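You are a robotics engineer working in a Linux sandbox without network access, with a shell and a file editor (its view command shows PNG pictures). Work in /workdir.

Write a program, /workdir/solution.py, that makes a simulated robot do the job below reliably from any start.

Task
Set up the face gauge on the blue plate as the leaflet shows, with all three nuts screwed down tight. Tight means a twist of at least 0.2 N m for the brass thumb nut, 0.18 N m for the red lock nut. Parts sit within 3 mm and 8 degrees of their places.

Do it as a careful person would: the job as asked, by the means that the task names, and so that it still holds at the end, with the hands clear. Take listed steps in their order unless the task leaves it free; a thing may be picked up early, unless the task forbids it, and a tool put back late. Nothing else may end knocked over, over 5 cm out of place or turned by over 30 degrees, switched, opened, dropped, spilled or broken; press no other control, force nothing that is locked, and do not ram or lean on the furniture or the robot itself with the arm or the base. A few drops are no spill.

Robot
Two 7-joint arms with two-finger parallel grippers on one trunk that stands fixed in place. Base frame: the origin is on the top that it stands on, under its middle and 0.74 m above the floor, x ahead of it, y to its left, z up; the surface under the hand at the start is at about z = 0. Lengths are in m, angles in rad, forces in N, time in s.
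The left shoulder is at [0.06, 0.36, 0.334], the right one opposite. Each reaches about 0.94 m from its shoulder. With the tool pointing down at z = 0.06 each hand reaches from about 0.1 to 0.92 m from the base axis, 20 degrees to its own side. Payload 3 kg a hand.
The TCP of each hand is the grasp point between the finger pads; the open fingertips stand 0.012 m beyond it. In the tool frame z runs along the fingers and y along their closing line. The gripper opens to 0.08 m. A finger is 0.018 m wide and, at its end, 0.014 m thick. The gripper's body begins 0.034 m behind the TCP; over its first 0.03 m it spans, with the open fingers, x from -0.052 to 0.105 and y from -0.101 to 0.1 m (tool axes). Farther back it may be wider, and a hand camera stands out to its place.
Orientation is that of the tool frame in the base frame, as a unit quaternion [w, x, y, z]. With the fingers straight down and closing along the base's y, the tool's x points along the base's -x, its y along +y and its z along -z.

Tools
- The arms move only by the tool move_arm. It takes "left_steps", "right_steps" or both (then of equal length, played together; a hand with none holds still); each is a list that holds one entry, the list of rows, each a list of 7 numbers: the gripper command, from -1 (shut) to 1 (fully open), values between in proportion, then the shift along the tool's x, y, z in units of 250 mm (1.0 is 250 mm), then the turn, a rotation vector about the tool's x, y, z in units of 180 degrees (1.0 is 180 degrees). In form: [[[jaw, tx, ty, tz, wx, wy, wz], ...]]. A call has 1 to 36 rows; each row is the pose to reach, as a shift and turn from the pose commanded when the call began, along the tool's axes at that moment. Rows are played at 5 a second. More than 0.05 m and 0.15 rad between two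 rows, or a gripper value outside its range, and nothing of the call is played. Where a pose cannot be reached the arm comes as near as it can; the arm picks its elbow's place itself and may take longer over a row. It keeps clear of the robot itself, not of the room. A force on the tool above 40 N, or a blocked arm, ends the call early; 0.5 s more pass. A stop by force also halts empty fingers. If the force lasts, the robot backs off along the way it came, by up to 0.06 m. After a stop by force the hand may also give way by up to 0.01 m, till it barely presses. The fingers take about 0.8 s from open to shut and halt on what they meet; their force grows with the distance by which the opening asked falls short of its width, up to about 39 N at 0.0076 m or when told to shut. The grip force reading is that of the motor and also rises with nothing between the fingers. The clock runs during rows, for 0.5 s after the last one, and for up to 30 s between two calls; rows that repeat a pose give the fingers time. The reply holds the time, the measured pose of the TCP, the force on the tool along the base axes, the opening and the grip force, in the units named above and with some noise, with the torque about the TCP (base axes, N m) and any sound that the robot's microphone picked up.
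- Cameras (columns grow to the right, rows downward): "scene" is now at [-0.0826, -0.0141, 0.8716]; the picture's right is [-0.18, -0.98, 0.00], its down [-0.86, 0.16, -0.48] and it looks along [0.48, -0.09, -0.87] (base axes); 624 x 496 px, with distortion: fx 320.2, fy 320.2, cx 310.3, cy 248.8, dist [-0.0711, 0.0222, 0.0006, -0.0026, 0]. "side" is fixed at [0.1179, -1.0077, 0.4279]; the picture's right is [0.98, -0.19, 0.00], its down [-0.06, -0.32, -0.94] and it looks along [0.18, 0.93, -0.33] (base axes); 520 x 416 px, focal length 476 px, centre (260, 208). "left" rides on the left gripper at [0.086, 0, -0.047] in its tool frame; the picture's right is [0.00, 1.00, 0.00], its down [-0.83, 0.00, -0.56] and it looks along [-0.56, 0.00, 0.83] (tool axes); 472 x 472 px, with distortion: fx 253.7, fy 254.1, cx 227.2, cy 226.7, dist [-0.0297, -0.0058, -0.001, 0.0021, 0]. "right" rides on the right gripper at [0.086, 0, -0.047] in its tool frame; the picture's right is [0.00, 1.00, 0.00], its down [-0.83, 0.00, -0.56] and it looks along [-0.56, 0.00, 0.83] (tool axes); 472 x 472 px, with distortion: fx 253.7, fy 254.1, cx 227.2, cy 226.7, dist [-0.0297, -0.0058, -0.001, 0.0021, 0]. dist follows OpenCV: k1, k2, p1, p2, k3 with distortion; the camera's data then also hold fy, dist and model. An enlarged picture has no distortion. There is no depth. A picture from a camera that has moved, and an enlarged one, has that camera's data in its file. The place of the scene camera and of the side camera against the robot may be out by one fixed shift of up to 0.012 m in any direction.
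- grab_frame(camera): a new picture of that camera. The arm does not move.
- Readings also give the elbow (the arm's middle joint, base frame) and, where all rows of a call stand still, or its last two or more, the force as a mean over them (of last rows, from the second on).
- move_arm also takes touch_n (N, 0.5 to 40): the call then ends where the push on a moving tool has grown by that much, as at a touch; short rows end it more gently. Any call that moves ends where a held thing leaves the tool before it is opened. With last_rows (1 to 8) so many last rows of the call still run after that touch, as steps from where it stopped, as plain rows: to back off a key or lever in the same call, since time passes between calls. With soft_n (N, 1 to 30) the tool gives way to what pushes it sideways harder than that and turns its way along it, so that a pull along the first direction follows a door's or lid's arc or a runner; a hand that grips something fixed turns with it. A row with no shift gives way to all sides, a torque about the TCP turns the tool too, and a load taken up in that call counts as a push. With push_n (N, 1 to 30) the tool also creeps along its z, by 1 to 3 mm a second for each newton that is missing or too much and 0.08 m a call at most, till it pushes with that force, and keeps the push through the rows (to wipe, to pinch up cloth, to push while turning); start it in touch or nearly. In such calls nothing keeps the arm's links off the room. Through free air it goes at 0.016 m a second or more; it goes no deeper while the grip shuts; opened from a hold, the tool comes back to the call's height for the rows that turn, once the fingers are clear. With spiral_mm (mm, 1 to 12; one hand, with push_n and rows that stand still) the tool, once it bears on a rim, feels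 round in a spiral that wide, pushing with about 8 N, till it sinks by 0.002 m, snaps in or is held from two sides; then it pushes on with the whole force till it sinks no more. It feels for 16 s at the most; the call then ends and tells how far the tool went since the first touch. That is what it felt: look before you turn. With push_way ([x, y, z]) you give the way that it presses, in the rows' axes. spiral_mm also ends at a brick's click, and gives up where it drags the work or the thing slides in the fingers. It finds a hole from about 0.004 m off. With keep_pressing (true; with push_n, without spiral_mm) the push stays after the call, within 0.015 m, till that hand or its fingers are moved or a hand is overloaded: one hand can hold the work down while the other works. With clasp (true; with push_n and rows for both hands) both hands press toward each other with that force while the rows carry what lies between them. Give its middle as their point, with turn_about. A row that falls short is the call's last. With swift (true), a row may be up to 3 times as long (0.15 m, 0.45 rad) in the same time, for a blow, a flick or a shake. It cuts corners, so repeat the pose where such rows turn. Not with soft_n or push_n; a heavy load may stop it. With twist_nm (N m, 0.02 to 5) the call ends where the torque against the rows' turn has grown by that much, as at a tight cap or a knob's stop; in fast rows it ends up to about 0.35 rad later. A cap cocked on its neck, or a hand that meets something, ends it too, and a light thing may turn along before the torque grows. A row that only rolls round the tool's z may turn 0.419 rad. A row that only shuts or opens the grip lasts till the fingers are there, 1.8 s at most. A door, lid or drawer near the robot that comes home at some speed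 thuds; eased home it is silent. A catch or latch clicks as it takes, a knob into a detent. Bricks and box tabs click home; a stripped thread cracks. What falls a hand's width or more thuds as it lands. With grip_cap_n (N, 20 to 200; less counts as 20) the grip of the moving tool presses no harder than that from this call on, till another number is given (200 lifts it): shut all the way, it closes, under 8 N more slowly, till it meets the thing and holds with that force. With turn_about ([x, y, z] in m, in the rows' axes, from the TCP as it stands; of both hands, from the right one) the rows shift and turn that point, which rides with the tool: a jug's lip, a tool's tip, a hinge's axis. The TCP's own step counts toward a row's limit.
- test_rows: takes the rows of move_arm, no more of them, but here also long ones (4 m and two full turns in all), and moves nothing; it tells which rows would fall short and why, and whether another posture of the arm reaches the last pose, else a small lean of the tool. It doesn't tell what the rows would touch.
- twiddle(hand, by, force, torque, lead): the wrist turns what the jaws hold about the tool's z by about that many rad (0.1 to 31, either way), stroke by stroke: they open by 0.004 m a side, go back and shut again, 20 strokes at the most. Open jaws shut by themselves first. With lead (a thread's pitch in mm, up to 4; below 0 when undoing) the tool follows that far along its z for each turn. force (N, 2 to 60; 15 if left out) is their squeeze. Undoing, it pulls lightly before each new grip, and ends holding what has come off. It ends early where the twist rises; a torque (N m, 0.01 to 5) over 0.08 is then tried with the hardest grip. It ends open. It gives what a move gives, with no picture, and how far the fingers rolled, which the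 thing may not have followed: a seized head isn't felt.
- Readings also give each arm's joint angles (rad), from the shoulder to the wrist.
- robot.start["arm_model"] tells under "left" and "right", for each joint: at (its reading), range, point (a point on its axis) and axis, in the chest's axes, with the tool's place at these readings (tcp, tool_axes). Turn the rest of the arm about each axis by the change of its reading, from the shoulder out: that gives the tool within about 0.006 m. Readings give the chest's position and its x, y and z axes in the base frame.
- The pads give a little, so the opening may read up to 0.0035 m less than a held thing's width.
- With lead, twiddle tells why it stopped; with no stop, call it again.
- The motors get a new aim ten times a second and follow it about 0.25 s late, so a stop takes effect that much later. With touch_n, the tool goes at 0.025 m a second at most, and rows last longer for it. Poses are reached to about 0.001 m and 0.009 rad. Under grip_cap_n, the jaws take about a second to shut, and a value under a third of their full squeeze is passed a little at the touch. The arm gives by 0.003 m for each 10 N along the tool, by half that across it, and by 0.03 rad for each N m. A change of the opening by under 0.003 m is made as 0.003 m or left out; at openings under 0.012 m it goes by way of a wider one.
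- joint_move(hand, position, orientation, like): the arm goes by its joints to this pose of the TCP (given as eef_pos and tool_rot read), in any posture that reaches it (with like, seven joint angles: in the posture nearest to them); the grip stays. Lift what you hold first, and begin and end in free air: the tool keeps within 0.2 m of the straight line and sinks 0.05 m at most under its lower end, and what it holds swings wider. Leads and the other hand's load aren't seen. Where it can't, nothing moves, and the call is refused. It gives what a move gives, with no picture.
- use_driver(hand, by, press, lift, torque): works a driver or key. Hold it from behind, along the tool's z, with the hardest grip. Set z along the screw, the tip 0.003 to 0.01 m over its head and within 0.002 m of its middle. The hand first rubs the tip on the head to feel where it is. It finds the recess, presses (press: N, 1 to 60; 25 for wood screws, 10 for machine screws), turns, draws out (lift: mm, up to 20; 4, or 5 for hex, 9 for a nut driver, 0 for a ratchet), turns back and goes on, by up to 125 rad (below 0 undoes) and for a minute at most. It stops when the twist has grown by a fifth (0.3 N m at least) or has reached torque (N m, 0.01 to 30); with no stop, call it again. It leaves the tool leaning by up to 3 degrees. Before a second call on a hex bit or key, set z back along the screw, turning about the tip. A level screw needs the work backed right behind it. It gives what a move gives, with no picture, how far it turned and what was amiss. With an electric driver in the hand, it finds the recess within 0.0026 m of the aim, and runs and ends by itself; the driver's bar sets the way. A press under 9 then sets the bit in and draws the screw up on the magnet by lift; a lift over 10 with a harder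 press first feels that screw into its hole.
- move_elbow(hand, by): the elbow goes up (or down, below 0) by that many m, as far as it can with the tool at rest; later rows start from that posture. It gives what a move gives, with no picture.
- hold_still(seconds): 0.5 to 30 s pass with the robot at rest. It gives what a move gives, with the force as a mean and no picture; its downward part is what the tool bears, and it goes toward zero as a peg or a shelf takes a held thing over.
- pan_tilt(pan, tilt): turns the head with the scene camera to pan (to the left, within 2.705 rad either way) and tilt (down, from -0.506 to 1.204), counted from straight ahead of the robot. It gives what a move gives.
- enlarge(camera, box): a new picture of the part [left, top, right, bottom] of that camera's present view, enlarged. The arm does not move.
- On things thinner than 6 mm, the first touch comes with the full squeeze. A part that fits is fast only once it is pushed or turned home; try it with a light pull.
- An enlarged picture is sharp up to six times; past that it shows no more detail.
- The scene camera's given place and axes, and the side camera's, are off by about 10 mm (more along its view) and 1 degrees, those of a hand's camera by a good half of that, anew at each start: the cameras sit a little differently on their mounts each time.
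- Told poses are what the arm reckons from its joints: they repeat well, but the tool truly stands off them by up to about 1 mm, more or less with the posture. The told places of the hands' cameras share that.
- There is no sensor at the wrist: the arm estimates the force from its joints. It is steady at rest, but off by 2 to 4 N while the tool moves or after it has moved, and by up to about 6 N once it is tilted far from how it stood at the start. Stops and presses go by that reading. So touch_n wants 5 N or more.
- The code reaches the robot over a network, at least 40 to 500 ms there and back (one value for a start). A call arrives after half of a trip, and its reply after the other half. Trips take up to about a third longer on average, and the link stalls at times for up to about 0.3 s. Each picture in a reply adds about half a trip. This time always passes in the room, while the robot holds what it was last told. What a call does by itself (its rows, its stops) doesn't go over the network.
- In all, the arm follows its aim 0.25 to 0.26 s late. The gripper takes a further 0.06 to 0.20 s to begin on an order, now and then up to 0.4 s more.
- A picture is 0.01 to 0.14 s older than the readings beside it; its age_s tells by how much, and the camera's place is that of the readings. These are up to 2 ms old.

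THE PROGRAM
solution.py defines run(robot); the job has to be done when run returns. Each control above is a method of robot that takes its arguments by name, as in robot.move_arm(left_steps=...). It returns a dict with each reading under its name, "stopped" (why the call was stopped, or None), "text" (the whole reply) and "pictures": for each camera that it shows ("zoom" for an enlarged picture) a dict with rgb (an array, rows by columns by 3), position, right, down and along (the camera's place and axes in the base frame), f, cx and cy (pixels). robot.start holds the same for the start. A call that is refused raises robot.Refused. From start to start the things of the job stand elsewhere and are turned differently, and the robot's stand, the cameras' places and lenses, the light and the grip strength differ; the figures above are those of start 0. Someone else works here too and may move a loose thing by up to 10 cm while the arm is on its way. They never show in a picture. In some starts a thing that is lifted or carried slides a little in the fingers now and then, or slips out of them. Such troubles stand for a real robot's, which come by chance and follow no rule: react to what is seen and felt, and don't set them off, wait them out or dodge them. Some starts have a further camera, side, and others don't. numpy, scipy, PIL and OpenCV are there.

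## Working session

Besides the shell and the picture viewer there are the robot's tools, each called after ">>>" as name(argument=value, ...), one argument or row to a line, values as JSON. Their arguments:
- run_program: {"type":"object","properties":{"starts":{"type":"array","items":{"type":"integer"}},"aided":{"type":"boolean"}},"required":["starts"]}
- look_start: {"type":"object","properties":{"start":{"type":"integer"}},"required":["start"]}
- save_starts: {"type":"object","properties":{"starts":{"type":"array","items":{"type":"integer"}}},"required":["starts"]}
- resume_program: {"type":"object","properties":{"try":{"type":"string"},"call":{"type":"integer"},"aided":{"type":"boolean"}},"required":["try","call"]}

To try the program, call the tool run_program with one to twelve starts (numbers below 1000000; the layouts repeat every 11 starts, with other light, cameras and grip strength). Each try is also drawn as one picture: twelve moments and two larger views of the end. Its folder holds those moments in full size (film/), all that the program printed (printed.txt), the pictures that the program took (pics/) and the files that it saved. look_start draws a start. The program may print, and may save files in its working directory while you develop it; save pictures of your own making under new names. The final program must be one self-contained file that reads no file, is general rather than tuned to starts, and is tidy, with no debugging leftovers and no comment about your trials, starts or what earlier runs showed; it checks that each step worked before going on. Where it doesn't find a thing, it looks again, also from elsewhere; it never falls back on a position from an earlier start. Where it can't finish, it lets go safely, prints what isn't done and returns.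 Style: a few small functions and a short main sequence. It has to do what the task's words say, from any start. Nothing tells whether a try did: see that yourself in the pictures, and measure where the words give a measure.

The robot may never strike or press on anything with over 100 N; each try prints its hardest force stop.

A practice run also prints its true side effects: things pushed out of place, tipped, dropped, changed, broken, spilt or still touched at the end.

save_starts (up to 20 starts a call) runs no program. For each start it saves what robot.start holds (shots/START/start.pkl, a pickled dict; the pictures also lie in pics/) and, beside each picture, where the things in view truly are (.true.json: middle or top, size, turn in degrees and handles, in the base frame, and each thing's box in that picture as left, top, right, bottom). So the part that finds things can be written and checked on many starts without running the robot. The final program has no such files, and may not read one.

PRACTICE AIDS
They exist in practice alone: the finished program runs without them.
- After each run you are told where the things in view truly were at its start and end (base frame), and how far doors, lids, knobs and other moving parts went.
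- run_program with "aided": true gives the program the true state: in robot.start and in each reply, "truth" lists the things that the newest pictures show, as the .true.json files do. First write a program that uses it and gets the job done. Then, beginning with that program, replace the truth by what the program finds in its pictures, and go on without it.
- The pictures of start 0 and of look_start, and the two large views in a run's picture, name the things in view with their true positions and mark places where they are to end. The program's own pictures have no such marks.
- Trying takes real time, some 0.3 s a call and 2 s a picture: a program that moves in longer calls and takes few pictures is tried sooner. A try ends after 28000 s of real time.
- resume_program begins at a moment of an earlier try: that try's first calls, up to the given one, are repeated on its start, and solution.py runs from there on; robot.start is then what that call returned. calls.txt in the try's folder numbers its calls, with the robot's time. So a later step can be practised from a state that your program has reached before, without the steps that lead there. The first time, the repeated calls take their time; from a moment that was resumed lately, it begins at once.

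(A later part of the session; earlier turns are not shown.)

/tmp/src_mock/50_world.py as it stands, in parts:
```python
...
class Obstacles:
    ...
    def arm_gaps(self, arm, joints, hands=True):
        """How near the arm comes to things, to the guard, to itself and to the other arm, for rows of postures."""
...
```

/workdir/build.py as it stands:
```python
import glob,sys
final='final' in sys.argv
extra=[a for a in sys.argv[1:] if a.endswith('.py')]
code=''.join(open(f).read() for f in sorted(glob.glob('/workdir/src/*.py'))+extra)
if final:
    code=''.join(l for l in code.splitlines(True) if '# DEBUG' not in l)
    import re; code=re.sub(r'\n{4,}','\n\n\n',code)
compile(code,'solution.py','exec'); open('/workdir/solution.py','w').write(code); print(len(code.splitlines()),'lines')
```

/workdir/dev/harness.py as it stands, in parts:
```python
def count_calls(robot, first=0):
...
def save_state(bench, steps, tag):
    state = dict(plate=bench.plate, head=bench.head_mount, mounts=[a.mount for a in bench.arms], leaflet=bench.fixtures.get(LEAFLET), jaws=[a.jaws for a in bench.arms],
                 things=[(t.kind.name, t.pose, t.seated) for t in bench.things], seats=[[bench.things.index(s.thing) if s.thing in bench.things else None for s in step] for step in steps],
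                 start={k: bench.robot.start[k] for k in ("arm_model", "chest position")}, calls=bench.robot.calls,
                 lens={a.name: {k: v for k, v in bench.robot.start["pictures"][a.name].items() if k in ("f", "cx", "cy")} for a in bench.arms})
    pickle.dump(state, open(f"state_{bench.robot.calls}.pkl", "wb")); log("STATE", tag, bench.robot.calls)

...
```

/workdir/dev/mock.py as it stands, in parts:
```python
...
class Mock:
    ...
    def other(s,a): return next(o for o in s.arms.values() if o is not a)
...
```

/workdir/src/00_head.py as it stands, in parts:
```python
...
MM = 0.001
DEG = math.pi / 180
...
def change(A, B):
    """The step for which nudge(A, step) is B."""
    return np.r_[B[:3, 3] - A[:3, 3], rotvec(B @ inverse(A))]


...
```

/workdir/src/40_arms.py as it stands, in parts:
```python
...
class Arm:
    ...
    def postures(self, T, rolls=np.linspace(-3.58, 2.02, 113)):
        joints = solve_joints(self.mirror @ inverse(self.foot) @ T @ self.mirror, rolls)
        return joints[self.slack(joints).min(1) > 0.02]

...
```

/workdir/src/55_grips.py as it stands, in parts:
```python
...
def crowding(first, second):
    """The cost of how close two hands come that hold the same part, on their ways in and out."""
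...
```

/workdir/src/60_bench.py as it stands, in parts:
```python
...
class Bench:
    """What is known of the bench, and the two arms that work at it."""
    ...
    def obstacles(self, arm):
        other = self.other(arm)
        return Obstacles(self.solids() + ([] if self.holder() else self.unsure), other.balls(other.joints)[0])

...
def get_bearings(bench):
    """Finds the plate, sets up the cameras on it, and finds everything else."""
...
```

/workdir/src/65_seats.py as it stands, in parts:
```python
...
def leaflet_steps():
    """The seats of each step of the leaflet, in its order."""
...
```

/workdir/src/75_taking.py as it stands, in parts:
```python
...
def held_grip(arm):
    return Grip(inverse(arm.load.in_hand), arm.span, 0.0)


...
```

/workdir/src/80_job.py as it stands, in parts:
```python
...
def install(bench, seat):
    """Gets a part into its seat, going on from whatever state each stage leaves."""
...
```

View /tmp/s.png

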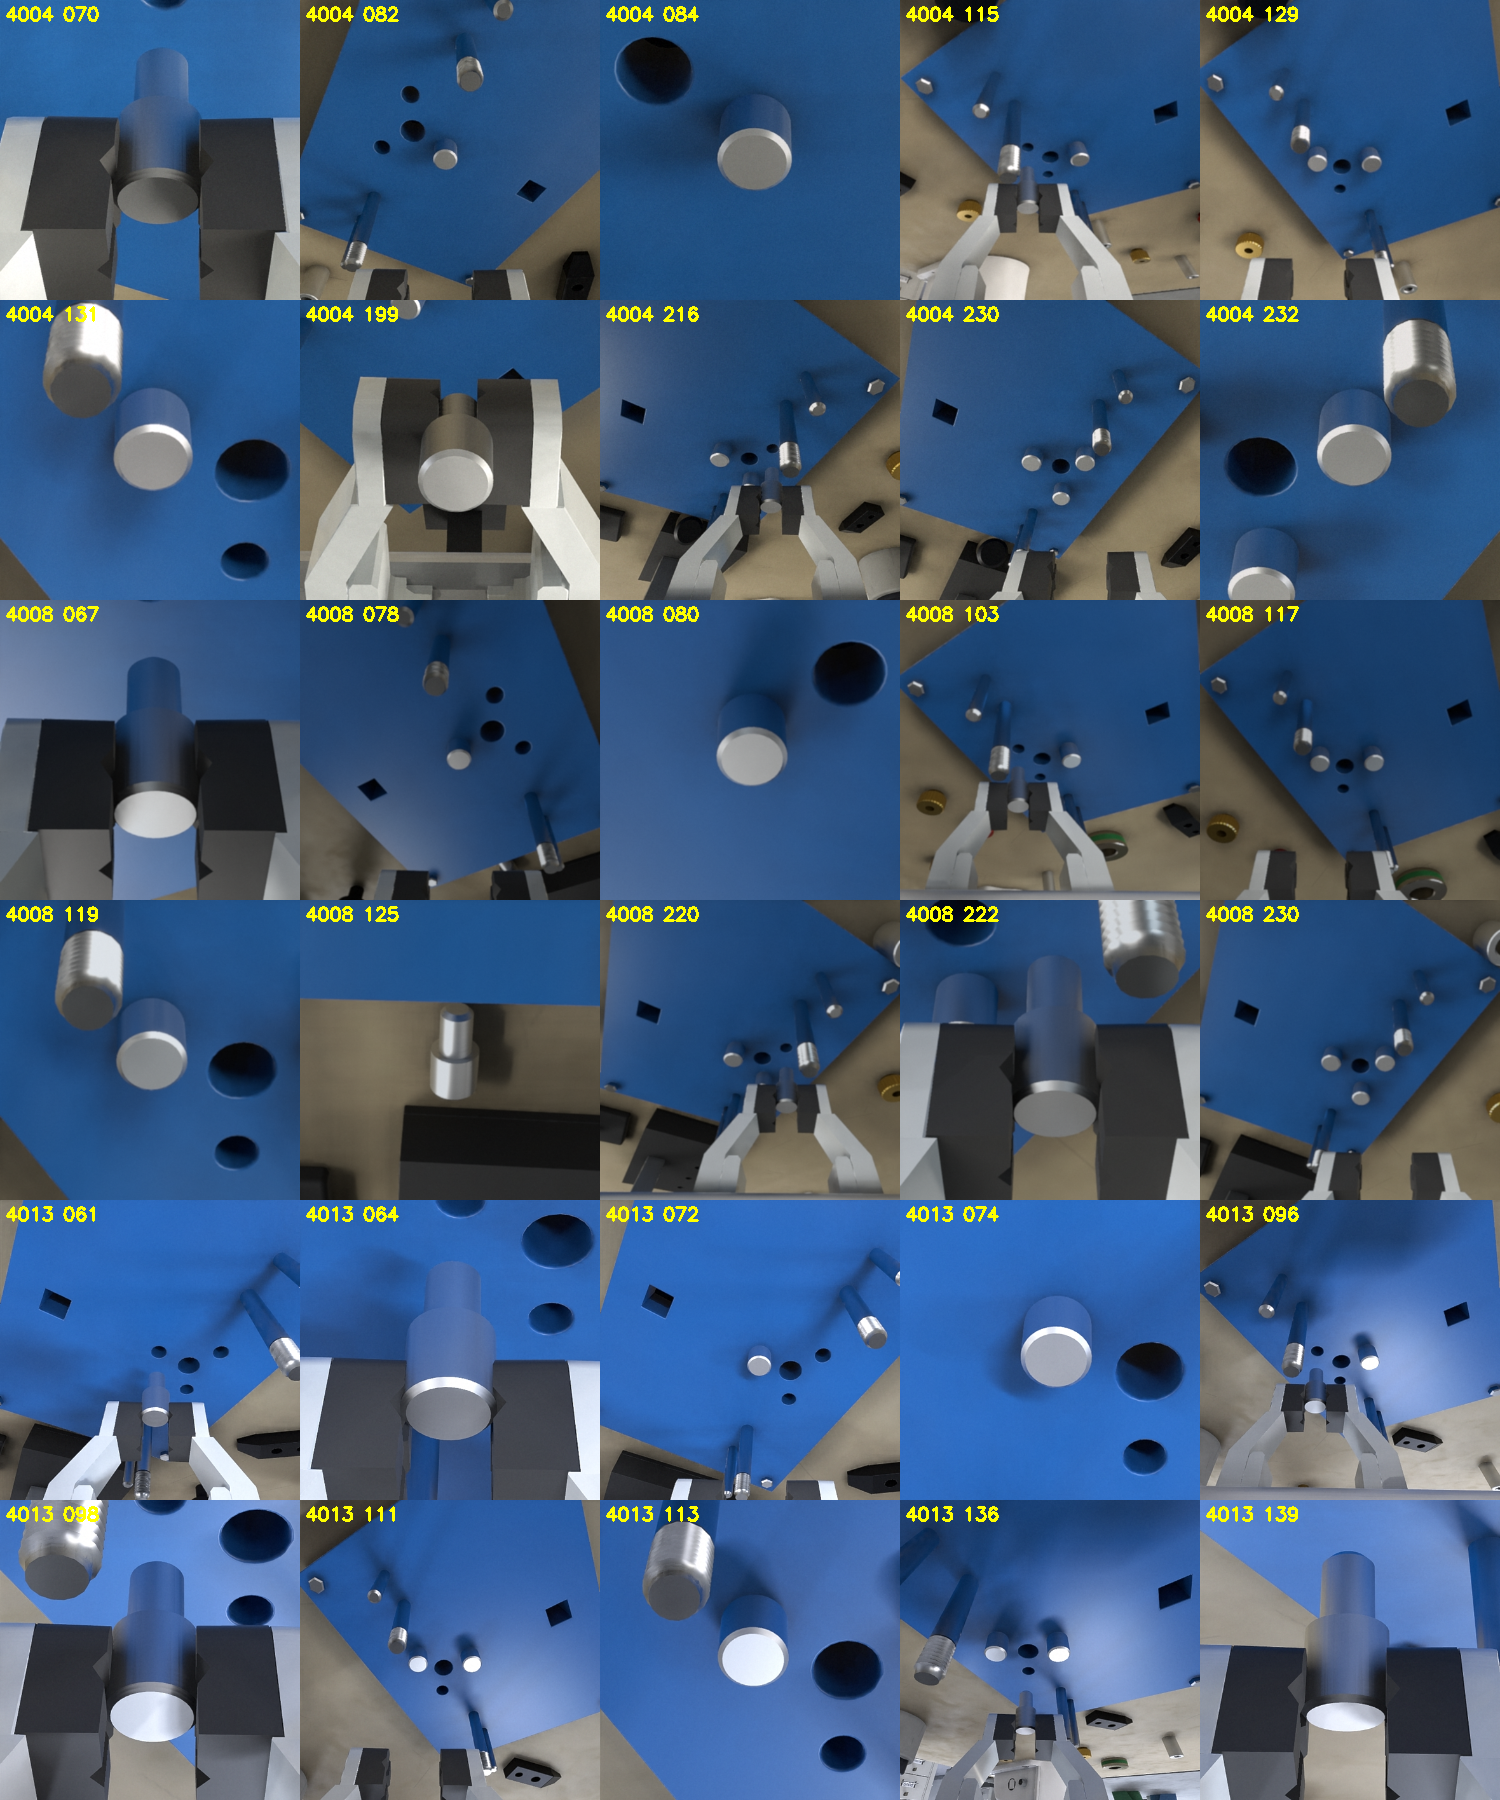

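```bash
cd /workdir; cat src/55_grips.py
```

```text
# ---------------------------------------------------------------- grips

Grip = collections.namedtuple("Grip", "tool width cost")
# Where a kind may be pinched, in mm: a frame whose y is the closing line, the width there, the x and z ranges
# of the faces that the pads meet, and the x and z values at which the pads may be set on them.
ACROSS, ENDWISE = np.eye(4), turn(math.pi / 2 * X)
PINCHES = {
    "button": [(ACROSS, 12.06, (0, 0), (0, 11.2), [0], [-5, 6, 8, 10]), (ACROSS, 7.9, (0, 0), (-10.7, 0), [0], [-9.5, -5.5]),
               (ENDWISE, 24, (-1.8, 1.8), (-1.8, 1.8), [0], [0])],
    "pilot": [(ACROSS, 24.46, (0, 0), (0, 31.4), [0], [1, 8, 16, 22, 28]),
              (shift(z=9.25 * MM) @ ENDWISE, 49.3, (-2, 2), (-2, 2), [0], [0])],
    "ring": [(ACROSS, 52.1, (0, 0), (0.7, 14.5), [0], [6.5, 9]),
             (shift(z=7.6 * MM) @ ENDWISE, 15.25, (-8, 8), (14.5, 24), [0], [19])],
    "sleeve": [(ACROSS, 18.04, (0, 0), (0, 27.4), [0], [3, 10, 16, 19, 23]),
               (shift(z=13.65 * MM) @ ENDWISE, 27.3, (-2, 2), (-2, 2), [0], [0])],
    "brass nut": [(ACROSS, 26.2, (0, 0), (4.7, 14.2), [0], [6, 9, 10, 12]),
                  (shift(z=7.5 * MM) @ ENDWISE, 15, (-6, 6), (-6, 6), [0], [0, 4])],
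    "red nut": [(ACROSS, 25.2, (0, 0), (4.7, 14.2), [0], [6, 9, 10, 12]),
                (shift(z=7.5 * MM) @ ENDWISE, 15, (-6, 6), (-6, 6), [0], [0, 4])],
    "clamp": [(ACROSS, 21.7, (-28.8, 14.3), (0, 11), [-20, -8, 4, 12], [5, 6, 9]),
              (shift(z=5.5 * MM) @ ENDWISE, 11, (-28.8, 14.3), (-10.8, 10.8), [-22, 6], [0]),
              (shift(x=1.05 * MM) @ turn(math.pi / 2 * Z), 59.7, (-5.9, 5.9), (0, 4.3), [0], [6])],
    "column": [(ACROSS, 19.6, (-9.8, 9.8), (0, 58.2), [0], [10, 29, 48, 52])],
    "dial": [(pose(DIAL_HEAD) @ turn(math.pi / 2 * Z), 15.75, (-14, 14), (-14, 14), [-6, 0, 6], [0, 6]),
             (ACROSS, 23.4, (-67, 13.9), (0, 13.9), [-35, -22, -10], [4, 7])]}


@functools.cache
def grips(kind):
    """The ways to hold a kind, as tool poses in its frame, with a cost that is low for a firm hold."""
    found = []
    for frame, width, xs, zs, at_x, at_z in PINCHES[kind.name]:
        face = apply(frame, block(np.linspace(*xs, 1 + 20 * (xs[0] < xs[1])), [0], np.linspace(*zs, 41)))
        depths = (7.5, 2) if kind.name in ("pilot", "sleeve", "dial") else (7.5,)
        flips = (0, math.pi) if kind.order == 1 else (0,)
        asides = (0, -4, 4, -6, 6) if kind.name == "button" else (0, -4, 4)
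        pitches = [0] if kind.order == ROUND and abs(frame[2, 1]) > 0.9 else [*range(-165, 181, 15), -23, 23]
        for x, z, pitch, flip, aside, depth in itertools.product(at_x, at_z, pitches, flips, asides, depths):
            G = frame @ shift(x * MM, 0, z * MM) @ turn(pitch * DEG * Y) @ DOWN @ turn(flip * Z) @ shift(aside * MM, 0, -depth * MM)
            held = apply(inverse(G), face)
            held = held[(np.abs(held[:, 0]) < 8.5 * MM) & (np.abs(held[:, 2] - 2.5 * MM) < 9 * MM)]
            spread = math.sqrt(held.var(0).sum()) if len(held) else 0
            if spread > 0.9 * MM and box_distance(apply(inverse(G), kind.shape.cloud), hand_boxes((width + 7) * MM)[2:]).min() > 3 * MM:
                if box_distance(apply(inverse(G), kind.shape.cloud), hand_boxes((width + 0.6) * MM)[:2]).min() > 0:
                    lever = np.linalg.norm(apply(G, held.mean(0)) - kind.shape.middle)
                    found.append(Grip(G, width * MM, 4 * MM / spread + (held[:, 0].mean() / (4 * MM)) ** 2 + (lever / 0.03) ** 2))
    return sorted(found, key=lambda grip: grip.cost)


def symmetries(kind):
    return np.array([turn(2 * math.pi * i / kind.order * Z) for i in range(kind.order)])


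Hold = collections.namedtuple("Hold", "cost arm grip tool joints play station", defaults=[None] * 4)
LOOK_BACK, SET_BACK, LIFT, TWIDDLE_PLAY = 0.08, 0.028, 0.07, 12 * MM


def way_up(thing, covers):
    """The shifts that lift a thing: straight up, or slanting away from what hangs over it or stands close by."""
    ways = [np.vstack([0 * Z, 0.02 * Z + np.outer(np.linspace(0, LIFT - 0.01, 5), unit(Z + slant))])
            for slant in (0 * Z, *circle(400, 0, sides=8), *circle(900, 0, sides=8))]
    guards = [(GUARDED[FOOT] if shape is FOOT else shape, T) for shape, T in covers if shape in GUARDED]

    def room(T):
        apart = min(shape.distance(apply(inverse(place) @ T, [thing.shape.middle]))[0] for shape, place in guards)
        return min(0.012, clearance(thing.shape, T, covers)) + 0.1 * min(0.115, apart)

    return max(ways, key=lambda way: min(room(pose(step) @ thing.pose) for step in way[2:]))


class Station:
    """A place where a part is to be taken or left, in any of some poses, and the holds that work there."""

    def __init__(self, bench, thing, poses, depth=0.0, taking=False, turning=False, costs=0.0):
        self.thing, self.poses, self.taking, self.turning, self.costs = thing, np.array(poses), taking, turning, costs
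        self.covers, self.spot = bench.solids(thing), apply(poses[0], thing.shape.middle)
        self.rise = way_up(thing, self.covers) if taking else np.outer(np.linspace(0, depth + LIFT, 6), Z)
        self.obstacles = {arm: bench.room(arm, self.spot, thing) for arm in bench.arms}
        self.barred, self.reaches, self.fits = bench.barred, {}, {}

    def way(self, T, empty):
        """Tool poses on the way to or from T, the farthest first: along the fingers when empty, else upward; both with the slant."""
        if empty:
            return [shift(*share * self.rise[-1, :2]) @ T @ shift(z=-back)
                    for back, share in ((LOOK_BACK, 1), (0.05, 0.42), (SET_BACK, 0), (0.015, 0), (0, 0))]
        return [pose(step) @ T for step in self.rise[::-1]]

    def tilts(self, grip):
        """For each pose, the cost of the tool's lean; infinite where the hand would be in the table."""
        tools = self.poses @ grip.tool
        lowest = (tools[:, 2, :3] @ hand_corners(grip.width).T).min(1) + tools[:, 2, 3]
        leans, off_axis = np.arccos(np.clip(-tools[:, 2, 2], -1, 1)), np.square(grip.tool[:2, 3] / (2.5 * MM)).sum()
        costs = self.costs + np.square(leans / 0.5) + self.turning * off_axis
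        return np.where((lowest > 0.6 * MM) & (leans < (0.1 if self.turning else 1.6)), costs, np.inf)

    def squeeze(self, T, width):
        """The cost of the narrow gaps round a hand at T and on its way, and how much wider the jaws may open."""
        key = (T.tobytes(), width)
        if key not in self.fits:
            options = [(self.narrowness(T, width, TWIDDLE_PLAY if self.turning else 8 * MM), 8 * MM)]
            if options[0][0] > 1 and not self.turning:
                options.append((self.narrowness(T, width, 4.5 * MM) + 1, 4.5 * MM))
            self.fits[key] = min(options)
        return self.fits[key]

    def narrowness(self, T, width, play):
        boxes = hand_boxes(width + play)
        boxes[0, 0, 1], boxes[1, 1, 1] = width / 2, -width / 2
        wanted, least = (np.where(np.arange(len(boxes)) < 2, *pair) * MM for pair in ((3, 9), (0.8, 2)))
        poses = self.way(T, self.taking)[::-1] + (self.way(T, not self.taking)[:-1] if T[2, 2] > -0.99 or self.rise[-1, :2].any() else [])
        poses += [T @ turn(a * DEG * Z) for a in range(15, 360, 15) if self.turning]
        gaps, obstacles = wanted, next(iter(self.obstacles.values()))
        for place in poses:
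            gaps = np.minimum(gaps, obstacles.box_gaps(place, boxes))
            if (gaps < least).any():
                return np.inf
        shortfall = np.square(1 - gaps / wanted)
        return 4 * shortfall[:2].max() + 6 * shortfall[2:].max()

    def reach(self, arm, T):
        """Cost and first posture of an arm's way to T, or None; poses that are much the same share one answer."""
        key = (arm, tuple((T[:3, 3] / 0.015).round()), tuple((T[:3, :3] / 0.05).round().ravel()))
        if key not in self.reaches:
            way = self.way(T, self.taking)
            found = self.obstacles[arm].posture(arm, way[0], way[2], T)
            if found:
                cost, joints = found
                cost += 0.04 * np.square(joints - arm.joints).sum() + self.turning * joints[6] ** 2
                cost += 1.5 * sum(arm is hold.arm and gap(T, hold.tool)[0] < 0.05 for hold in self.barred)
                if T[2, 2] > -0.99:
                    cost += 5 * (not self.obstacles[arm].posture(arm, self.way(T, not self.taking)[0], T, near=joints))
                if self.taking:
                    points = apply(self.thing.pose, self.thing.shape.cloud[::5])
                    cost += 4 * (1 - unhidden(points, (way[0] @ LENS)[:3, 3], self.covers).mean())
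                found = cost, joints
            self.reaches[key] = found
        return self.reaches[key]

    def hold(self, arm, grip, limit=np.inf):
        """The best hold with this arm and grip, or None if none costs less than the limit."""
        best, tilts = None, self.tilts(grip)
        for i in np.argsort(tilts):
            if tilts[i] >= limit:
                break
            T = self.poses[i] @ grip.tool
            if any(arm is hold.arm and np.less(gap(T, hold.tool), (0.01, 0.35)).all() for hold in self.barred):
                continue
            narrow, play = self.squeeze(T, grip.width)
            found = self.reach(arm, T) if tilts[i] + narrow < limit else None
            if found and tilts[i] + narrow + found[0] < limit:
                limit = tilts[i] + narrow + found[0]
                best = Hold(limit, arm, grip, T, found[1], play, self)
        return best


# ---------------------------------------------------------------- choosing holds

# A search ends once no grip that is left could be better than the best so far by more than this.
GOOD_ENOUGH, TOO_COSTLY = 3.0, 40.0


def ranked(kind, *stations):
    """The grips that the table allows at all these stations, each with the least that it can cost, the best first."""
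    options = [(grip.cost + sum(station.tilts(grip).min() for station in stations), grip) for grip in grips(kind)]
    return sorted((option for option in options if option[0] < TOO_COSTLY), key=lambda option: option[0])


def one_handed(arms, kind, *stations, limit=TOO_COSTLY):
    """Cost and first hold of the best grip that works at each of the stations in turn, or None."""
    best = None
    for least, grip in ranked(kind, *stations):
        if least + GOOD_ENOUGH > limit:
            break
        for arm in arms:
            cost, holds = least, []
            for station in stations:
                cost -= station.tilts(grip).min()
                holds.append(station.hold(arm, grip, limit - cost))
                if holds[-1] is None:
                    break
                cost += holds[-1].cost
            else:
                limit, best = cost, (cost, holds[0])
    return best


@functools.lru_cache(maxsize=64)
def hand_frame(width):
    """Points on the edges of a hand that closes on that width, and its boxes drawn out along its way back."""
    boxes = hand_boxes(width + 5 * MM)
    boxes[0, 0, 1], boxes[1, 1, 1] = width / 2, -width / 2
    points = [along(a, b, 4 * MM if i < 6 else 0.01) for i, corners in enumerate(box_corners(boxes))
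              for a, b in itertools.combinations(corners, 2) if (a != b).sum() == 1]
    corners = box_corners(boxes).reshape(-1, 3)
    boxes[:, 0, 2] -= LOOK_BACK
    return np.vstack([corners] + points), boxes


def crowding(first, second):
    """The cost of how close two hands come that hold the same part, on their ways in and out."""
    shortfall = 0.0
    for one, other in ((first, second), (second, first)):
        points, boxes = apply(inverse(other.tool) @ one.tool, hand_frame(one.width)[0]), hand_frame(other.width)[1]
        if box_distance(points[:16], boxes[:2]).min() < 0.9 * MM:
            return np.inf
        gaps = box_distance(points, boxes)
        if gaps[:6].min() < 0.9 * MM or gaps[6:].min() < 4 * MM:
            return np.inf
        shortfall = max(shortfall, 1 - gaps[:6].min() / (3 * MM), 1 - gaps[6:].min() / (15 * MM))
    return 5 * shortfall ** 2


def takeovers(kind, grip):
    """A grip as it may be set on the part from each of its like sides."""
    return [grip._replace(tool=S @ grip.tool) for S in symmetries(kind)[::max(1, kind.order // 4)]]


def two_handed(bench, kind, gives, holds_for, target, limit=TOO_COSTLY):
    """Cost, first hold and second grip of the best way to the target with a hand-over, or None.

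    gives are ranked grips for the first hand; holds_for gives the holds that one of them allows."""
    takes, best = ranked(kind, target), None
    first, second = functools.cache(lambda i: holds_for(gives[i][1])), functools.cache(lambda arm, j: target.hold(arm, takes[j][1]))
    sums = np.add.outer([least for least, _ in gives], [least for least, _ in takes])
    for i, j in zip(*np.unravel_index(np.argsort(sums, None)[:30000], sums.shape)):
        if sums[i, j] + 2 * GOOD_ENOUGH > limit:
            break
        give = gives[i][1]
        options = [(crowding(give, take), take) for take in takeovers(kind, takes[j][1]) if give.tool[:3, 2] @ take.tool[:3, 2] < 0.3]
        crowded, take = min(options, key=lambda option: option[0], default=(np.inf, None))
        for hold in first(i) if sums[i, j] + crowded + GOOD_ENOUGH < limit else ():
            leave = second(bench.other(hold.arm), j)
            if leave and give.cost + hold.cost + crowded + take.cost + leave.cost < limit:
                limit = give.cost + hold.cost + crowded + take.cost + leave.cost
                best = limit, hold, take
    return best


def meetings(bench, giver, give, take):
    """Where two hands can meet over the bench: (cost, the part's pose, the giver's posture), the best first."""
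    taker, found = bench.other(giver), []
    room = Obstacles(bench.solids())
    across = swing(give.tool[:3, 2] - take.tool[:3, 2], -giver.side * Y)
    for roll, yaw, slope in itertools.product(range(0, 360, 30), (0, -35, 35), (0, -35, 35)):
        R = turn(yaw * DEG * Z) @ turn(slope * DEG * X) @ turn(roll * DEG * Y) @ across
        if max((R @ grip.tool)[2, 2] for grip in (give, take)) > 0.3:
            continue
        for place in ((0.3, 0, 0.22), (0.38, 0, 0.32)):
            T = pose(place) @ R @ pose(-give.tool[:3, 3])
            ways = [(arm, [T @ grip.tool @ shift(z=-LOOK_BACK), T @ grip.tool]) for arm, grip in ((giver, give), (taker, take))]
            postures = [room.posture(arm, *way[::-1] if arm is giver else way) for arm, way in ways]
            if all(postures) and min(room.box_gaps(tool, hand_boxes(0.04)).min() for _, way in ways for tool in way) > 0.025:
                found.append((postures[0][0] + postures[1][0] + 10 * place[2], T, postures[0][1]))
    return sorted(found, key=lambda meeting: meeting[0])
```

```bash
cd /workdir; cat src/50_world.py; sed -n 100,260p runs/032_start4008/calls.txt | awk '{printf "%s %s %s; ", $1,$2,$4}' | cut -c1-3500
```

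```text
# ---------------------------------------------------------------- keeping clear

class Obstacles:
    """The table, clouds of points on all that stands on it and on what the robot guards, and the balls of the other arm."""

    def __init__(self, solids, other=None):
        self.points, self.other = np.vstack([apply(T, shape.cloud) for shape, T in solids]), other
        guarded = np.vstack([apply(T, GUARDED[shape].cloud) for shape, T in solids if shape in GUARDED])
        self.clouds = [(cKDTree(self.points), 0.0), (cKDTree(guarded), GUARD)]

    def box_gaps(self, T, boxes, hand=True):
        """How near each of some boxes in the frame T comes to the table, to a thing and, for a hand, to the guard."""
        gaps = T[2, 3] + np.minimum(boxes[:, 0] * T[2, :3], boxes[:, 1] * T[2, :3]).sum(1)
        gaps[:2] += hand * 1.5 * MM
        middle, half = (boxes.max((0, 1)) + boxes.min((0, 1))) / 2, np.ptp(boxes, axis=(0, 1)) / 2
        for tree, guard in self.clouds[:1 + hand]:
            near = tree.query_ball_point(apply(T, middle), np.linalg.norm(half) + guard + 0.015, return_sorted=False)
            near = apply(inverse(T), tree.data[near])
            gaps = np.minimum(gaps, box_distance(near[(np.abs(near - middle) < half + guard + 0.03).all(1)], boxes) - guard)
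        return gaps

    def hand_gaps(self, arm, T):
        """The gaps round each part of an arm's hand at T, and round its load."""
        gaps = self.box_gaps(T, hand_boxes(max(arm.width, arm.jaws)))
        return np.r_[gaps, self.box_gaps(T @ arm.load.in_hand, arm.load.shape.boxes, hand=False)] if arm.load else gaps

    def arm_gaps(self, arm, joints, hands=True):
        """How near the arm comes to things, to the guard, to itself and to the other arm, for rows of postures."""
        balls, outer = arm.balls(joints), (ALL_LINKS >= 2) & (ALL_LINKS < 7)
        gaps = [(np.minimum(tree.query(balls[:, outer], distance_upper_bound=0.16)[0] - guard, balls[:, outer, 2]) - ALL_RADII[outer]).min(1)
                for tree, guard in self.clouds]
        gaps.append(np.minimum(ball_gaps(balls, ALL_LINKS >= 5, balls, ALL_LINKS < 2),
                               ball_gaps(balls, ALL_LINKS == 4, balls, ALL_LINKS < 2) + GUARD / 2))
        if self.other is not None:
            gaps.append(ball_gaps(balls, ALL_LINKS < 7 + hands, self.other[None], ALL_LINKS == 7))
            gaps.append(ball_gaps(balls, ALL_LINKS <= 7, self.other[None], ALL_LINKS < 7))
        return np.transpose(gaps)

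    def path_clear(self, arm, start, end):
        """Whether arm, hand and load keep clear on the straight way between two postures."""
        span = np.abs(end - start).max()
        shares = np.linspace(0, 1, int(span / 0.06) + 3)[:, None]
        joints = start + shares * (end - start)
        tools = arm.frames(joints)[:, -1]
        if bow(tools) > 0.18 or tools[:, 2, 3].min() < tools[[0, -1], 2, 3].min() - 0.04:
            return False

        def needed(at_start, margin):
            """Close to its two ends the way may be narrow, and at first as narrow as it is."""
            leaving = np.minimum(at_start - MM, 2 * MM) + 0.08 * span * shares
            return np.minimum(leaving, np.minimum(margin, 2 * MM + 0.08 * span * (1 - shares)))

        gaps = self.arm_gaps(arm, joints)
        if (gaps < needed(gaps[0], 0.015)).any():
            return False
        least = needed(self.hand_gaps(arm, tools[0]), 0.025)
        return all((self.hand_gaps(arm, tools[i]) > least[i]).all() for i in np.argsort(np.abs(shares[:, 0] - 0.5)))

    def posture(self, arm, *poses, hands=True, near=None):
        """Cost and first posture of the easiest clear way through tool poses that follow each other closely."""
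        options = arm.postures(poses[-1])
        if not len(options):
            return None
        gaps = self.arm_gaps(arm, options, hands).min(1)
        costs = arm.strain(options) + 400 * np.square(np.maximum(0.06 - gaps, 0))
        if near is not None:
            costs += 0.1 * np.square(options - near).sum(1)
        for i in [i for i in np.argsort(costs) if gaps[i] > 0.005][:32:4]:
            joints = options[i]
            for T in poses[-2::-1]:
                joints = arm.follow(joints, T)
                if joints is None or self.arm_gaps(arm, joints, hands).min() < 0.005:
                    break
            else:
                return costs[i], joints
        return None


def ball_gaps(balls, chosen, others, others_chosen):
    """For rows of balls, the least gap beyond the guard's between those chosen from two sets."""
    spans = np.linalg.norm(balls[:, chosen, None] - others[:, None, others_chosen], axis=-1)
    return (spans - ALL_RADII[chosen, None] - ALL_RADII[others_chosen]).min((1, 2)) - GUARD


def bow(tools):
    """How far a run of tool poses strays from the straight line between its ends."""
    return np.linalg.norm(tools[:, :3, 3] - np.linspace(tools[0, :3, 3], tools[-1, :3, 3], len(tools)), axis=1).max()


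def waypoints(arm, obstacles, goal):
    """Postures that may help on the way to a goal: above its two ends and between them, and out in the open."""
    between = [arm.joints + share * (goal - arm.joints) for share in (0, 0.35, 0.65, 1)]
    wishes = [(shift(z=lift) @ arm.frames(joints)[0, -1], joints) for joints in between for lift in (0.05, 0.12, 0.22)]
    wishes += [(shift(x, arm.side * y, 0.36) @ turn(-arm.side * yaw * Z) @ DOWN, None)
               for x, y, yaw in itertools.product((0.3, 0.42), (0.1, 0.4), (0, 100 * DEG))]
    return [found[1] for found in (obstacles.posture(arm, T, near=near) for T, near in wishes) if found]


def detours(arm, obstacles, goal):
    """Clear postures scattered round the two ends of a way and its middle."""
    centres = arm.joints + np.repeat((0, 0, 0.5, 1), 50)[:, None] * (goal - arm.joints)
    joints = RANDOM.permutation(centres + RANDOM.normal(size=centres.shape) * RANDOM.uniform(0.05, 0.5, (len(centres), 1)))
    joints = joints[(arm.slack(joints).min(1) > 0.1) & (obstacles.arm_gaps(arm, joints).min(1) > 0.015)]
    clear = (posture for posture in joints if obstacles.hand_gaps(arm, arm.frames(posture)[0, -1]).min() > 0.02)
    return list(itertools.islice(clear, 24))


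def shortest_chain(arm, obstacles, nodes, refused):
    """The shortest clear chain of postures from the first of the nodes to the last, or None."""
    steps = np.array(nodes) - np.array(nodes)[:, None]
    lengths, passed = np.linalg.norm(steps, axis=-1) + 0.5, set()
    for posture in refused:
        lengths[0, unit(steps[0]) @ unit(posture - nodes[0]) > 0.9] = np.inf
    for _ in range(250):
        total, before = dijkstra(lengths, indices=0, return_predecessors=True)
        if not np.isfinite(total[-1]):
            break
        chain = [len(nodes) - 1]
        while chain[0]:
            chain.insert(0, before[chain[0]])
        for leg in zip(chain, chain[1:]):
            if leg not in passed and not obstacles.path_clear(arm, nodes[leg[0]], nodes[leg[1]]):
                lengths[leg] = np.inf
                break
            passed.add(leg)
        else:
            return [nodes[i] for i in chain[1:]]
    return None


def route(arm, obstacles, goal, refused):
    """A clear chain of postures to the goal that does not set out toward one that the robot has refused; or None."""
    if min(obstacles.arm_gaps(arm, goal).min(), obstacles.hand_gaps(arm, arm.frames(goal)[0, -1]).min()) < 2 * MM:
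        return None
    chain = shortest_chain(arm, obstacles, [arm.joints, goal], refused)
    helps = [] if chain else waypoints(arm, obstacles, goal)
    for attempt in range(3):
        if not chain:
            more = detours(arm, obstacles, goal) if attempt else []
            chain = shortest_chain(arm, obstacles, [arm.joints, *helps, *more, goal], refused)
    return chain


def stages(arm, goal):
    """The postures by which to go to a goal; a load is carried in stages so short that each is nearly straight."""
    count = math.ceil(math.sqrt(bow(arm.frames(np.linspace(arm.joints, goal, 13))[:, -1]) / 0.028)) if arm.load else 1
    return np.linspace(arm.joints, goal, max(count, 1) + 1)[1:]


def travel(arm, obstacles, goal):
    """Takes the arm through free air to a posture; tells whether it got there."""
    refused = []
    for _ in range(10):
        chain = route(arm, obstacles, goal, refused)
        if chain is None:
            log(arm.name, "no route", arm.joints, goal)  # DEBUG
            return False
        for joints in chain:
            if not all(arm.jump(stage) for stage in stages(arm, joints)):
                refused.append(joints)
                break
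            refused = []
        else:
            return True
    return False
100 169.1 enlarge; 101 174.3 joint_move; 102 176.3 joint_move; 103 177.3 move_arm; 104 178.4 hold_still; 105 178.5 enlarge; 106 179.7 test_rows; 107 182.6 move_arm; 108 183.6 move_arm; 109 184.6 move_arm; 110 185.5 move_arm; 111 186.5 move_arm; 112 188.9 move_arm; 113 190.1 move_arm; 114 191.3 move_arm; 115 192.7 move_arm; 116 193.8 hold_still; 117 193.9 enlarge; 118 201.7 joint_move; 119 203.4 joint_move; 120 205.2 joint_move; 121 206.3 hold_still; 122 206.3 enlarge; 123 207.5 hold_still; 124 207.6 enlarge; 125 214.3 joint_move; 126 215.4 hold_still; 127 215.5 enlarge; 128 216.7 hold_still; 129 216.8 enlarge; 130 222.9 joint_move; 131 224.0 hold_still; 132 224.1 enlarge; 133 225.2 hold_still; 134 225.3 enlarge; 135 227.7 joint_move; 136 229.4 joint_move; 137 231.1 joint_move; 138 232.3 move_arm; 139 233.3 move_arm; 140 234.3 move_arm; 141 235.3 move_arm; 142 236.3 move_arm; 143 238.3 move_arm; 144 239.5 move_arm; 145 240.7 move_arm; 146 242.1 move_arm; 147 246.3 joint_move; 148 249.7 joint_move; 149 252.7 joint_move; 150 255.4 joint_move; 151 259.0 joint_move; 152 260.6 move_arm; 153 261.7 hold_still; 154 261.8 enlarge; 155 262.5 test_rows; 156 265.4 move_arm; 157 266.4 move_arm; 158 267.4 move_arm; 159 270.0 move_arm; 160 271.2 move_arm; 161 272.4 move_arm; 162 273.8 move_arm; 163 274.9 hold_still; 164 275.0 enlarge; 165 281.8 joint_move; 166 283.8 joint_move; 167 284.8 hold_still; 168 284.9 enlarge; 169 286.0 move_arm; 170 288.7 joint_move; 171 289.8 hold_still; 172 289.9 enlarge; 173 290.0 test_rows; 174 292.8 move_arm; 175 293.8 move_arm; 176 294.8 move_arm; 177 295.8 move_arm; 178 296.8 move_arm; 179 299.2 move_arm; 180 300.4 move_arm; 181 301.5 move_arm; 182 303.5 move_arm; 183 304.7 move_arm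; 184 307.1 joint_move; 185 310.2 joint_move; 186 313.1 joint_move; 187 315.9 move_arm; 188 317.0 hold_still; 189 317.1 enlarge; 190 318.3 hold_still; 191 318.4 enlarge; 192 319.7 move_arm; 193 320.7 move_arm; 194 322.8 move_arm; 195 323.9 move_arm; 196 325.1 move_arm; 197 326.3 move_arm; 198 327.4 hold_still; 199 327.5 enlarge; 200 328.7 hold_still; 201 328.8 enlarge; 202 340.3 joint_move; 203 341.4 move_arm; 204 342.5 hold_still; 205 342.6 enlarge; 206 344.4 test_rows; 207 347.1 move_arm; 208 348.1 move_arm; 209 350.6 move_arm; 210 351.8 move_arm; 211 353.0 move_arm; 212 354.4 move_arm; 213 357.1 joint_move; 214 360.0 move_arm; 215 361.1 hold_still; 216 361.3 enlarge; 217 362.5 hold_still; 218 362.6 enlarge; 219 363.7 move_arm; 220 364.6 move_arm; 221 365.7 move_arm; 222 368.1 move_arm; 223 369.2 move_arm; 224 370.4 move_arm; 225 371.8 move_arm; 226 372.9 hold_still; 227 373.0 enlarge; 228 374.2 hold_still; 229 374.3 enlarge; 230 381.6 joint_move; 231 383.7 joint_move; 232 387.5 joint_move; 233 390.1 joint_move; 234 392.2 move_arm; 235 393.3 hold_still; 236 393.4 enlarge; 237 394.9 test_rows; 238 397.8 move_arm; 239 398.8 move_arm; 240 399.8 move_arm; 241 400.8 move_arm; 242 401.8 move_arm; 243 404.4 move_arm; 244 406.2 move_arm; 245 407.4 move_arm; 246 408.8 move_arm; 247 411.5 joint_move; 248 414.3 move_arm; 249 415.4 hold_still; 250 415.5 enlarge; 251 416.8 hold_still; 252 416.9 enlarge; 253 417.9 move_arm; 254 420.7 move_arm; 255 421.9 move_arm; 256 423.1 move_arm; 257 424.3 move_arm; 258 425.4 hold_still; 259 425.5 enlarge; 260 426.7 hold_still; 
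```

```bash
cd /workdir; cat src/60_bench.py; cat dev/exp3.py; sed -n 1,60p dev/harness.py
```

```text
# ---------------------------------------------------------------- the bench

class Thing:
    """One thing on the bench or in a hand."""

    def __init__(self, kind, T):
        self.kind, self.shape, self.pose = kind, kind.shape, T
        self.in_hand, self.seated, self.examined = None, False, False
        self.tries, self.shifts = 0, 0

    def middle(self):
        return apply(self.pose, self.shape.middle)

    def corners(self):
        return apply(self.pose, self.shape.corners)


# Until the bench has been seen, all the room that its things could take is kept clear.
UNSEEN_PARTS = Shape([block((150, 560), (-230, 560), (100, 110)), block((150, 560), (-560, -230), (100, 110))], step=0.05, spacing=0.02)
UNSEEN_LEAFLET = Shape([np.vstack([block((490, 800), (-480, 480), (0,)), block((600, 800), (-480, 480), (262,))])], step=0.05, spacing=0.02)


class Bench:
    """What is known of the bench, and the two arms that work at it."""

    def __init__(self, robot):
        self.robot, self.arms = robot, [Arm(robot, name) for name in ("left", "right")]
        self.fixtures = {MAST: [np.eye(4)], FOOT: [arm.foot for arm in self.arms], UNSEEN_PARTS: [np.eye(4)], UNSEEN_LEAFLET: [np.eye(4)]}
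        self.things, self.plate, self.head_mount = [], None, np.eye(4)
        # Places where nothing was on a closer look, holds that failed, and a place where things were not as expected.
        self.ghosts, self.barred, self.doubt = [], [], None
        # What may be standing in a seat unseen; the arms keep off it while they search.
        self.unsure = []

    def other(self, arm):
        return self.arms[arm is self.arms[0]]

    def holder(self):
        return next((arm for arm in self.arms if arm.load), None)

    def solids(self, *without):
        """Everything that stands on the table, as (shape, pose) pairs."""
        return ([(shape, T) for shape, places in self.fixtures.items() for T in places]
                + [(thing.shape, thing.pose) for thing in self.things if thing.in_hand is None and thing not in without])

    def loose(self, kind=None):
        return [thing for thing in self.things if not thing.seated and thing.in_hand is None and kind in (None, thing.kind)]

    def missing(self, kind):
        return COUNTS.get(kind.name, 1) - sum(thing.kind is kind for thing in self.things)

    def obstacles(self, arm):
        other = self.other(arm)
        return Obstacles(self.solids() + ([] if self.holder() else self.unsure), other.balls(other.joints)[0])

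    def room(self, arm, point, *without):
        """The obstacles for an arm that works at a point while the other keeps aside."""
        other = self.other(arm)
        return Obstacles(self.solids(*without), other.balls(other.aside(point))[0])

    def go(self, arm, joints):
        if not travel(arm, self.obstacles(arm), joints):
            raise Trouble(f"the {arm.name} arm found no way")

    def park(self, arm):
        if not arm.is_at(PARKED) and not arm.is_at(RAISED):
            self.go(arm, PARKED)

    def bring(self, arm, joints, point):
        """Takes one arm to a posture for work at a point, with the other out of its way; tells whether it got there."""
        other = self.other(arm)
        self.park(other)
        if not other.is_at(other.aside(point)) and self.obstacles(arm).arm_gaps(arm, joints)[0, 3:].min() < 0.06:
            if not travel(other, self.obstacles(other), other.aside(point)):
                self.park(arm)
                self.go(other, other.aside(point))
        return travel(arm, self.obstacles(arm), joints)


def bench_picture(bench):
    """The whole bench as the head sees it past the parked arms, put together from six enlarged pictures."""
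    robot, zoom = bench.robot, 4
    for arm in bench.arms:
        bench.park(arm)
    plain = robot.grab_frame(camera="scene")["pictures"]["scene"]
    view = View("scene", plain, bench.head_mount)
    corners = view.project(BENCH * [1, 1.04, 1] - 0.02 * X)
    low, high = np.maximum(corners.min(0), 0), np.minimum(corners.max(0), view.size)
    tile = np.ceil(1.12 * ((high - low) / [3, 2] / view.size).max() * view.size)
    size, centre = (zoom * (high - low)).astype(int), zoom * (view.centre - low)
    total = np.zeros((size[1], size[0], 4), np.float32)
    for share in itertools.product((0, 0.5, 1), (0, 1)):
        corner = np.floor(low + np.maximum(high - low - tile, 0) * share)
        piece = robot.enlarge(camera="scene", box=[int(edge) for edge in np.r_[corner, corner + tile]])["pictures"]["zoom"]
        rgb, gain = np.asarray(piece["rgb"]), zoom * view.f / piece["f"]
        fade = np.outer(*(np.minimum(np.arange(count), np.arange(count)[::-1]) + 0.1 for count in rgb.shape[:2]))[..., None]
        warp = np.c_[gain * np.eye(2), centre - gain * np.array([piece["cx"], piece["cy"]])]
        total += cv2.warpAffine(np.dstack([rgb * fade, fade]).astype(np.float32), warp, size)
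    rgb = (total[..., :3] / (total[..., 3:] + 1e-6)).round().astype(np.uint8)
    view = View("scene", {**plain, "rgb": rgb, "f": zoom * view.f, "cx": centre[0], "cy": centre[1]}, bench.head_mount)
    view.balls = [ball for arm in bench.arms for ball in zip(arm.balls(arm.joints)[0], ALL_RADII)]
    record(view)  # DEBUG
    return view


def vantages(bench, arms, target, distance, yaws, tilts):
    """(cost, arm, posture) for the clear places from which a hand's camera looks at a point, the best first."""
    ring = target + np.vstack([circle(30, 0, sides=8), circle(70, 0, sides=12)])
    solids, found = bench.solids(), []
    for arm in arms:
        room = bench.room(arm, target)
        for yaw, tilt in itertools.product(yaws, tilts):
            R = turn(-arm.side * yaw * Z) @ DOWN @ turn(tilt * Y)
            T = pose(target - apply(R @ LENS, distance * Z)) @ R
            posture = room.posture(arm, T, near=arm.joints) if room.box_gaps(T, hand_boxes(WIDE_OPEN)).min() > 0.015 else None
            if posture:
                found.append((posture[0] + 10 * (1 - unhidden(ring, (T @ LENS)[:3, 3], solids).mean()), arm, posture[1]))
    return sorted(found, key=lambda option: option[0])


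def take_vantage(bench, arms, target, distance, yaws=np.arange(8) * math.pi / 4, tilts=(0, 0.45, -0.25)):
    """Takes one of these arms to a vantage; gives that arm, or None."""
    options = vantages(bench, arms, target, distance, yaws, tilts)[:3]
    return next((arm for _, arm, joints in options if bench.bring(arm, joints, target)), None)


def calibrate(bench, plate):
    """Finds the true mounts of the hands' cameras and the plate's pose, from three sides of the plate with each hand."""
    sightings = []
    for arm, (yaws, tilts) in itertools.product(bench.arms, (((0, 0.3, -0.3), [0]), ((0.2, 0.6, -0.2), [0.55]), ((2.8, 2.5, 2.2), [0, 0.2]))):
        if take_vantage(bench, [arm], apply(plate, PLATE.middle * [1, 1, 0]), 0.26, yaws, tilts):
            view = arm.look(apply(plate, PLATE.corners), border=0.012 if sightings else 0.035)
            score, seen = sight_plate(view, plate) if sightings else (0, None)
            seen = seen if score > 0.45 else find_plate(view)
            if seen is not None:
                sightings.append((view, seen))
                plate = shift(*seen[:2, 3], PLATE_TOP) @ turn(heading(seen) * Z)
    if any(sum(view.camera == arm.name for view, _ in sightings) < 2 for arm in bench.arms):
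        raise Trouble("the hands' cameras could not be set up on the plate")
    bench.plate, mounts = solve_mounts(sightings, plate)
    for arm in bench.arms:
        arm.mount = mounts[arm.name]


def collect(bench, finder, passes):
    """Adds the things that are missing and show in the finder's picture, the surest first."""
    for least, kinds in itertools.product(passes, LOOKALIKES):
        column = KINDS["column"]
        for rack in bench.loose(KINDS["rack"]) if column in kinds and bench.missing(column) else ():
            T = finder.fitted(COLUMN, rack.pose @ IN_RACK, RESTING)
            if support([finder.view], COLUMN, T, finder.known) > 0.4:
                bench.things.append(Thing(column, T))
                finder.account_for(COLUMN, T)
        wanted = {kind: bench.missing(kind) for kind in kinds if bench.missing(kind)}
        bench.things += [Thing(kind, T) for kind, T in finder.find(wanted, least)]


def survey(bench, view, passes):
    """Forgets the loose things that a picture should show and does not, then looks in it for all that is missing."""
    eye, loose = view.pose[:3, 3], sorted(bench.loose(), key=lambda thing: -thing.shape.radius)
    shown = [thing for thing in loose if view.inside(view.project(thing.corners()), 10).all()
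             and unhidden(thing.corners(), eye, bench.solids(thing) + view.covers).mean() > 0.6]
    finder = Finder(view, bench.solids(*shown), view.balls + [(ghost, 6 * MM) for ghost in bench.ghosts if view.camera == "scene"])
    for thing in shown:
        score, T = finder.best(thing.kind, thing.pose)
        log("check", thing.kind.name, score, gap(T, thing.pose)[0])  # DEBUG
        if score > min(passes) - 0.05:
            thing.pose = T if gap(T, thing.pose)[0] > 2 * MM else thing.pose
            finder.account_for(thing.shape, T)
        else:
            bench.things.remove(thing)
    collect(bench, finder, passes)


def glance(bench, point):
    """Surveys the table round a point with a hand's camera."""
    arm = take_vantage(bench, bench.arms, point * [1, 1, 0] + 0.02 * Z, 0.27)
    if arm:
        survey(bench, arm.look(point * [1, 1, 0] + 0.02 * Z, border=0.13), [0.52])


def search(bench, kinds, near):
    """Looks over the bench with the hands' cameras, from near a point outward, till nothing of these kinds is missing."""
    points = [np.array([x, y, 0]) for x in (0.12, 0.3, 0.48) for y in (-0.4, -0.2, 0, 0.2, 0.4) if x > 0.2 or abs(y) < 0.3]
    for point in sorted(points + [-0.15 * Y, 0.15 * Y], key=lambda point: np.linalg.norm(point - near)):
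        if any(bench.missing(kind) for kind in kinds):
            glance(bench, point)


def get_bearings(bench):
    """Finds the plate, sets up the cameras on it, and finds everything else."""
    for arm in bench.arms:
        arm.move(shift(z=max(0, 0.42 - arm.tool[2, 3])) @ arm.tool, pace=0.04)
    bench.robot.pan_tilt(pan=0.0, tilt=1.15)
    for _ in range(3):
        view = bench_picture(bench)
        seen = find_plate(view)
        if seen is not None:
            break
    else:
        raise Trouble("the blue plate was not found")
    calibrate(bench, shift(*seen[:2, 3], PLATE_TOP) @ turn(heading(seen) * Z))
    view.pose = bench.plate @ inverse(seen) @ view.pose
    bench.head_mount = inverse(view.told) @ view.pose
    bench.fixtures[PLATE] = bench.fixtures[LABEL] = [bench.plate]
    del bench.fixtures[UNSEEN_PARTS]
    leaflet = find_leaflet(view)
    if leaflet is not None:
        del bench.fixtures[UNSEEN_LEAFLET]
        bench.fixtures[LEAFLET] = [leaflet]
    survey(bench, view, (0.6, 0.38))
    search(bench, KINDS.values(), 0.1 * X)

def run(robot):
    import resource, traceback
    try:
        if "STATE" in globals():
            bench, steps = resumed(robot); LAST['bench'] = bench
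        else:
            bench = Bench(count_calls(robot)); steps = leaflet_steps(); LAST['bench'] = bench
            get_bearings(bench); save_state(bench, steps, "bearings")
        for step in steps:
            for seat in step:
                if not seat.thing:
                    install(bench, seat); save_state(bench, steps, seat.kind.name)
        log("DONE")
    except Exception:
        log("FAILED", traceback.format_exc())
    clear_away(bench)
    log("MEM", resource.getrusage(0).ru_maxrss // 1024)


def count_calls(robot, first=0):
    class Counting:
        calls = first
        def __getattr__(self, name):
            value = getattr(robot, name)
            if name in ("start", "Refused"): return value
            def call(**k):
                reply = value(**k)
                Counting.calls += 1
                LAST.update({k: v for k, v in reply.items() if k != 'pictures' and v is not None})
                return reply
            return call
    return Counting()

def save_state(bench, steps, tag):
    state = dict(plate=bench.plate, head=bench.head_mount, mounts=[a.mount for a in bench.arms], leaflet=bench.fixtures.get(LEAFLET), jaws=[a.jaws for a in bench.arms],
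                 things=[(t.kind.name, t.pose, t.seated) for t in bench.things], seats=[[bench.things.index(s.thing) if s.thing in bench.things else None for s in step] for step in steps],
                 start={k: bench.robot.start[k] for k in ("arm_model", "chest position")}, calls=bench.robot.calls,
                 lens={a.name: {k: v for k, v in bench.robot.start["pictures"][a.name].items() if k in ("f", "cx", "cy")} for a in bench.arms})
    pickle.dump(state, open(f"state_{bench.robot.calls}.pkl", "wb")); log("STATE", tag, bench.robot.calls)

def resumed(robot):
    import base64
    s = pickle.loads(base64.b64decode(STATE))
    robot.start.update(s["start"]); robot.start["pictures"] = {k: {**v, "rgb": np.zeros((472, 472, 3), np.uint8)} for k, v in s["lens"].items()}
    bench = Bench(count_calls(robot, s["calls"])); steps = leaflet_steps()
    del bench.fixtures[UNSEEN_PARTS], bench.fixtures[UNSEEN_LEAFLET]
    bench.plate, bench.head_mount = s["plate"], s["head"]; bench.fixtures[PLATE] = bench.fixtures[LABEL] = [s["plate"]]; bench.fixtures[LEAFLET] = s["leaflet"]
    for a, m, j in zip(bench.arms, s["mounts"], s["jaws"]): a.mount, a.jaws = m, j
    for name, T, seated in s["things"]:
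        bench.things.append(Thing(KINDS[name], T)); bench.things[-1].seated = seated
    for step, ids in zip(steps, s["seats"]):
        for seat, i in zip(step, ids): seat.thing = None if i is None else bench.things[i]
    return bench, steps
```

```bash
cd /workdir; export OMP_NUM_THREADS=1; cat > dev/exp8.py <<'EOF'

_hand_over = hand_over
def hand_over(bench, giver, take):
    before = held_grip(giver)
    try:
        _hand_over(bench, giver, take)
    except Trouble as e:
        taker = bench.other(giver)
        if giver.load:
            T = giver.tool @ giver.load.in_hand @ take.tool
            ob = bench.obstacles(taker); options = taker.postures(T)
            gaps = ob.arm_gaps(taker, options, False) if len(options) else np.zeros((1, 5))
            log("WHY", e, "crowding before", crowding(before, take), "after", crowding(held_grip(giver), take), "options", len(options), "best gaps", (gaps[gaps.min(1).argmax()] / MM).round(1),
                "axes", round(float(before.tool[:3, 2] @ take.tool[:3, 2]), 2), (change(before.tool, held_grip(giver).tool) / [MM, MM, MM, DEG, DEG, DEG]).round(2))
        raise

def run(robot):
    import traceback
    try:
        bench = Bench(count_calls(robot)); steps = leaflet_steps(); LAST['bench'] = bench
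        get_bearings(bench); save_state(bench, steps, "bearings")
        for step in steps[:2]:
            for seat in step:
                install(bench, seat); save_state(bench, steps, seat.kind.name)
        log("DONE")
    except Exception:
        log("FAILED", traceback.format_exc())
    raise RuntimeError("experiment ends here")
EOF
python build.py dev/harness.py dev/exp8.py
```

```text
2351 lines
```

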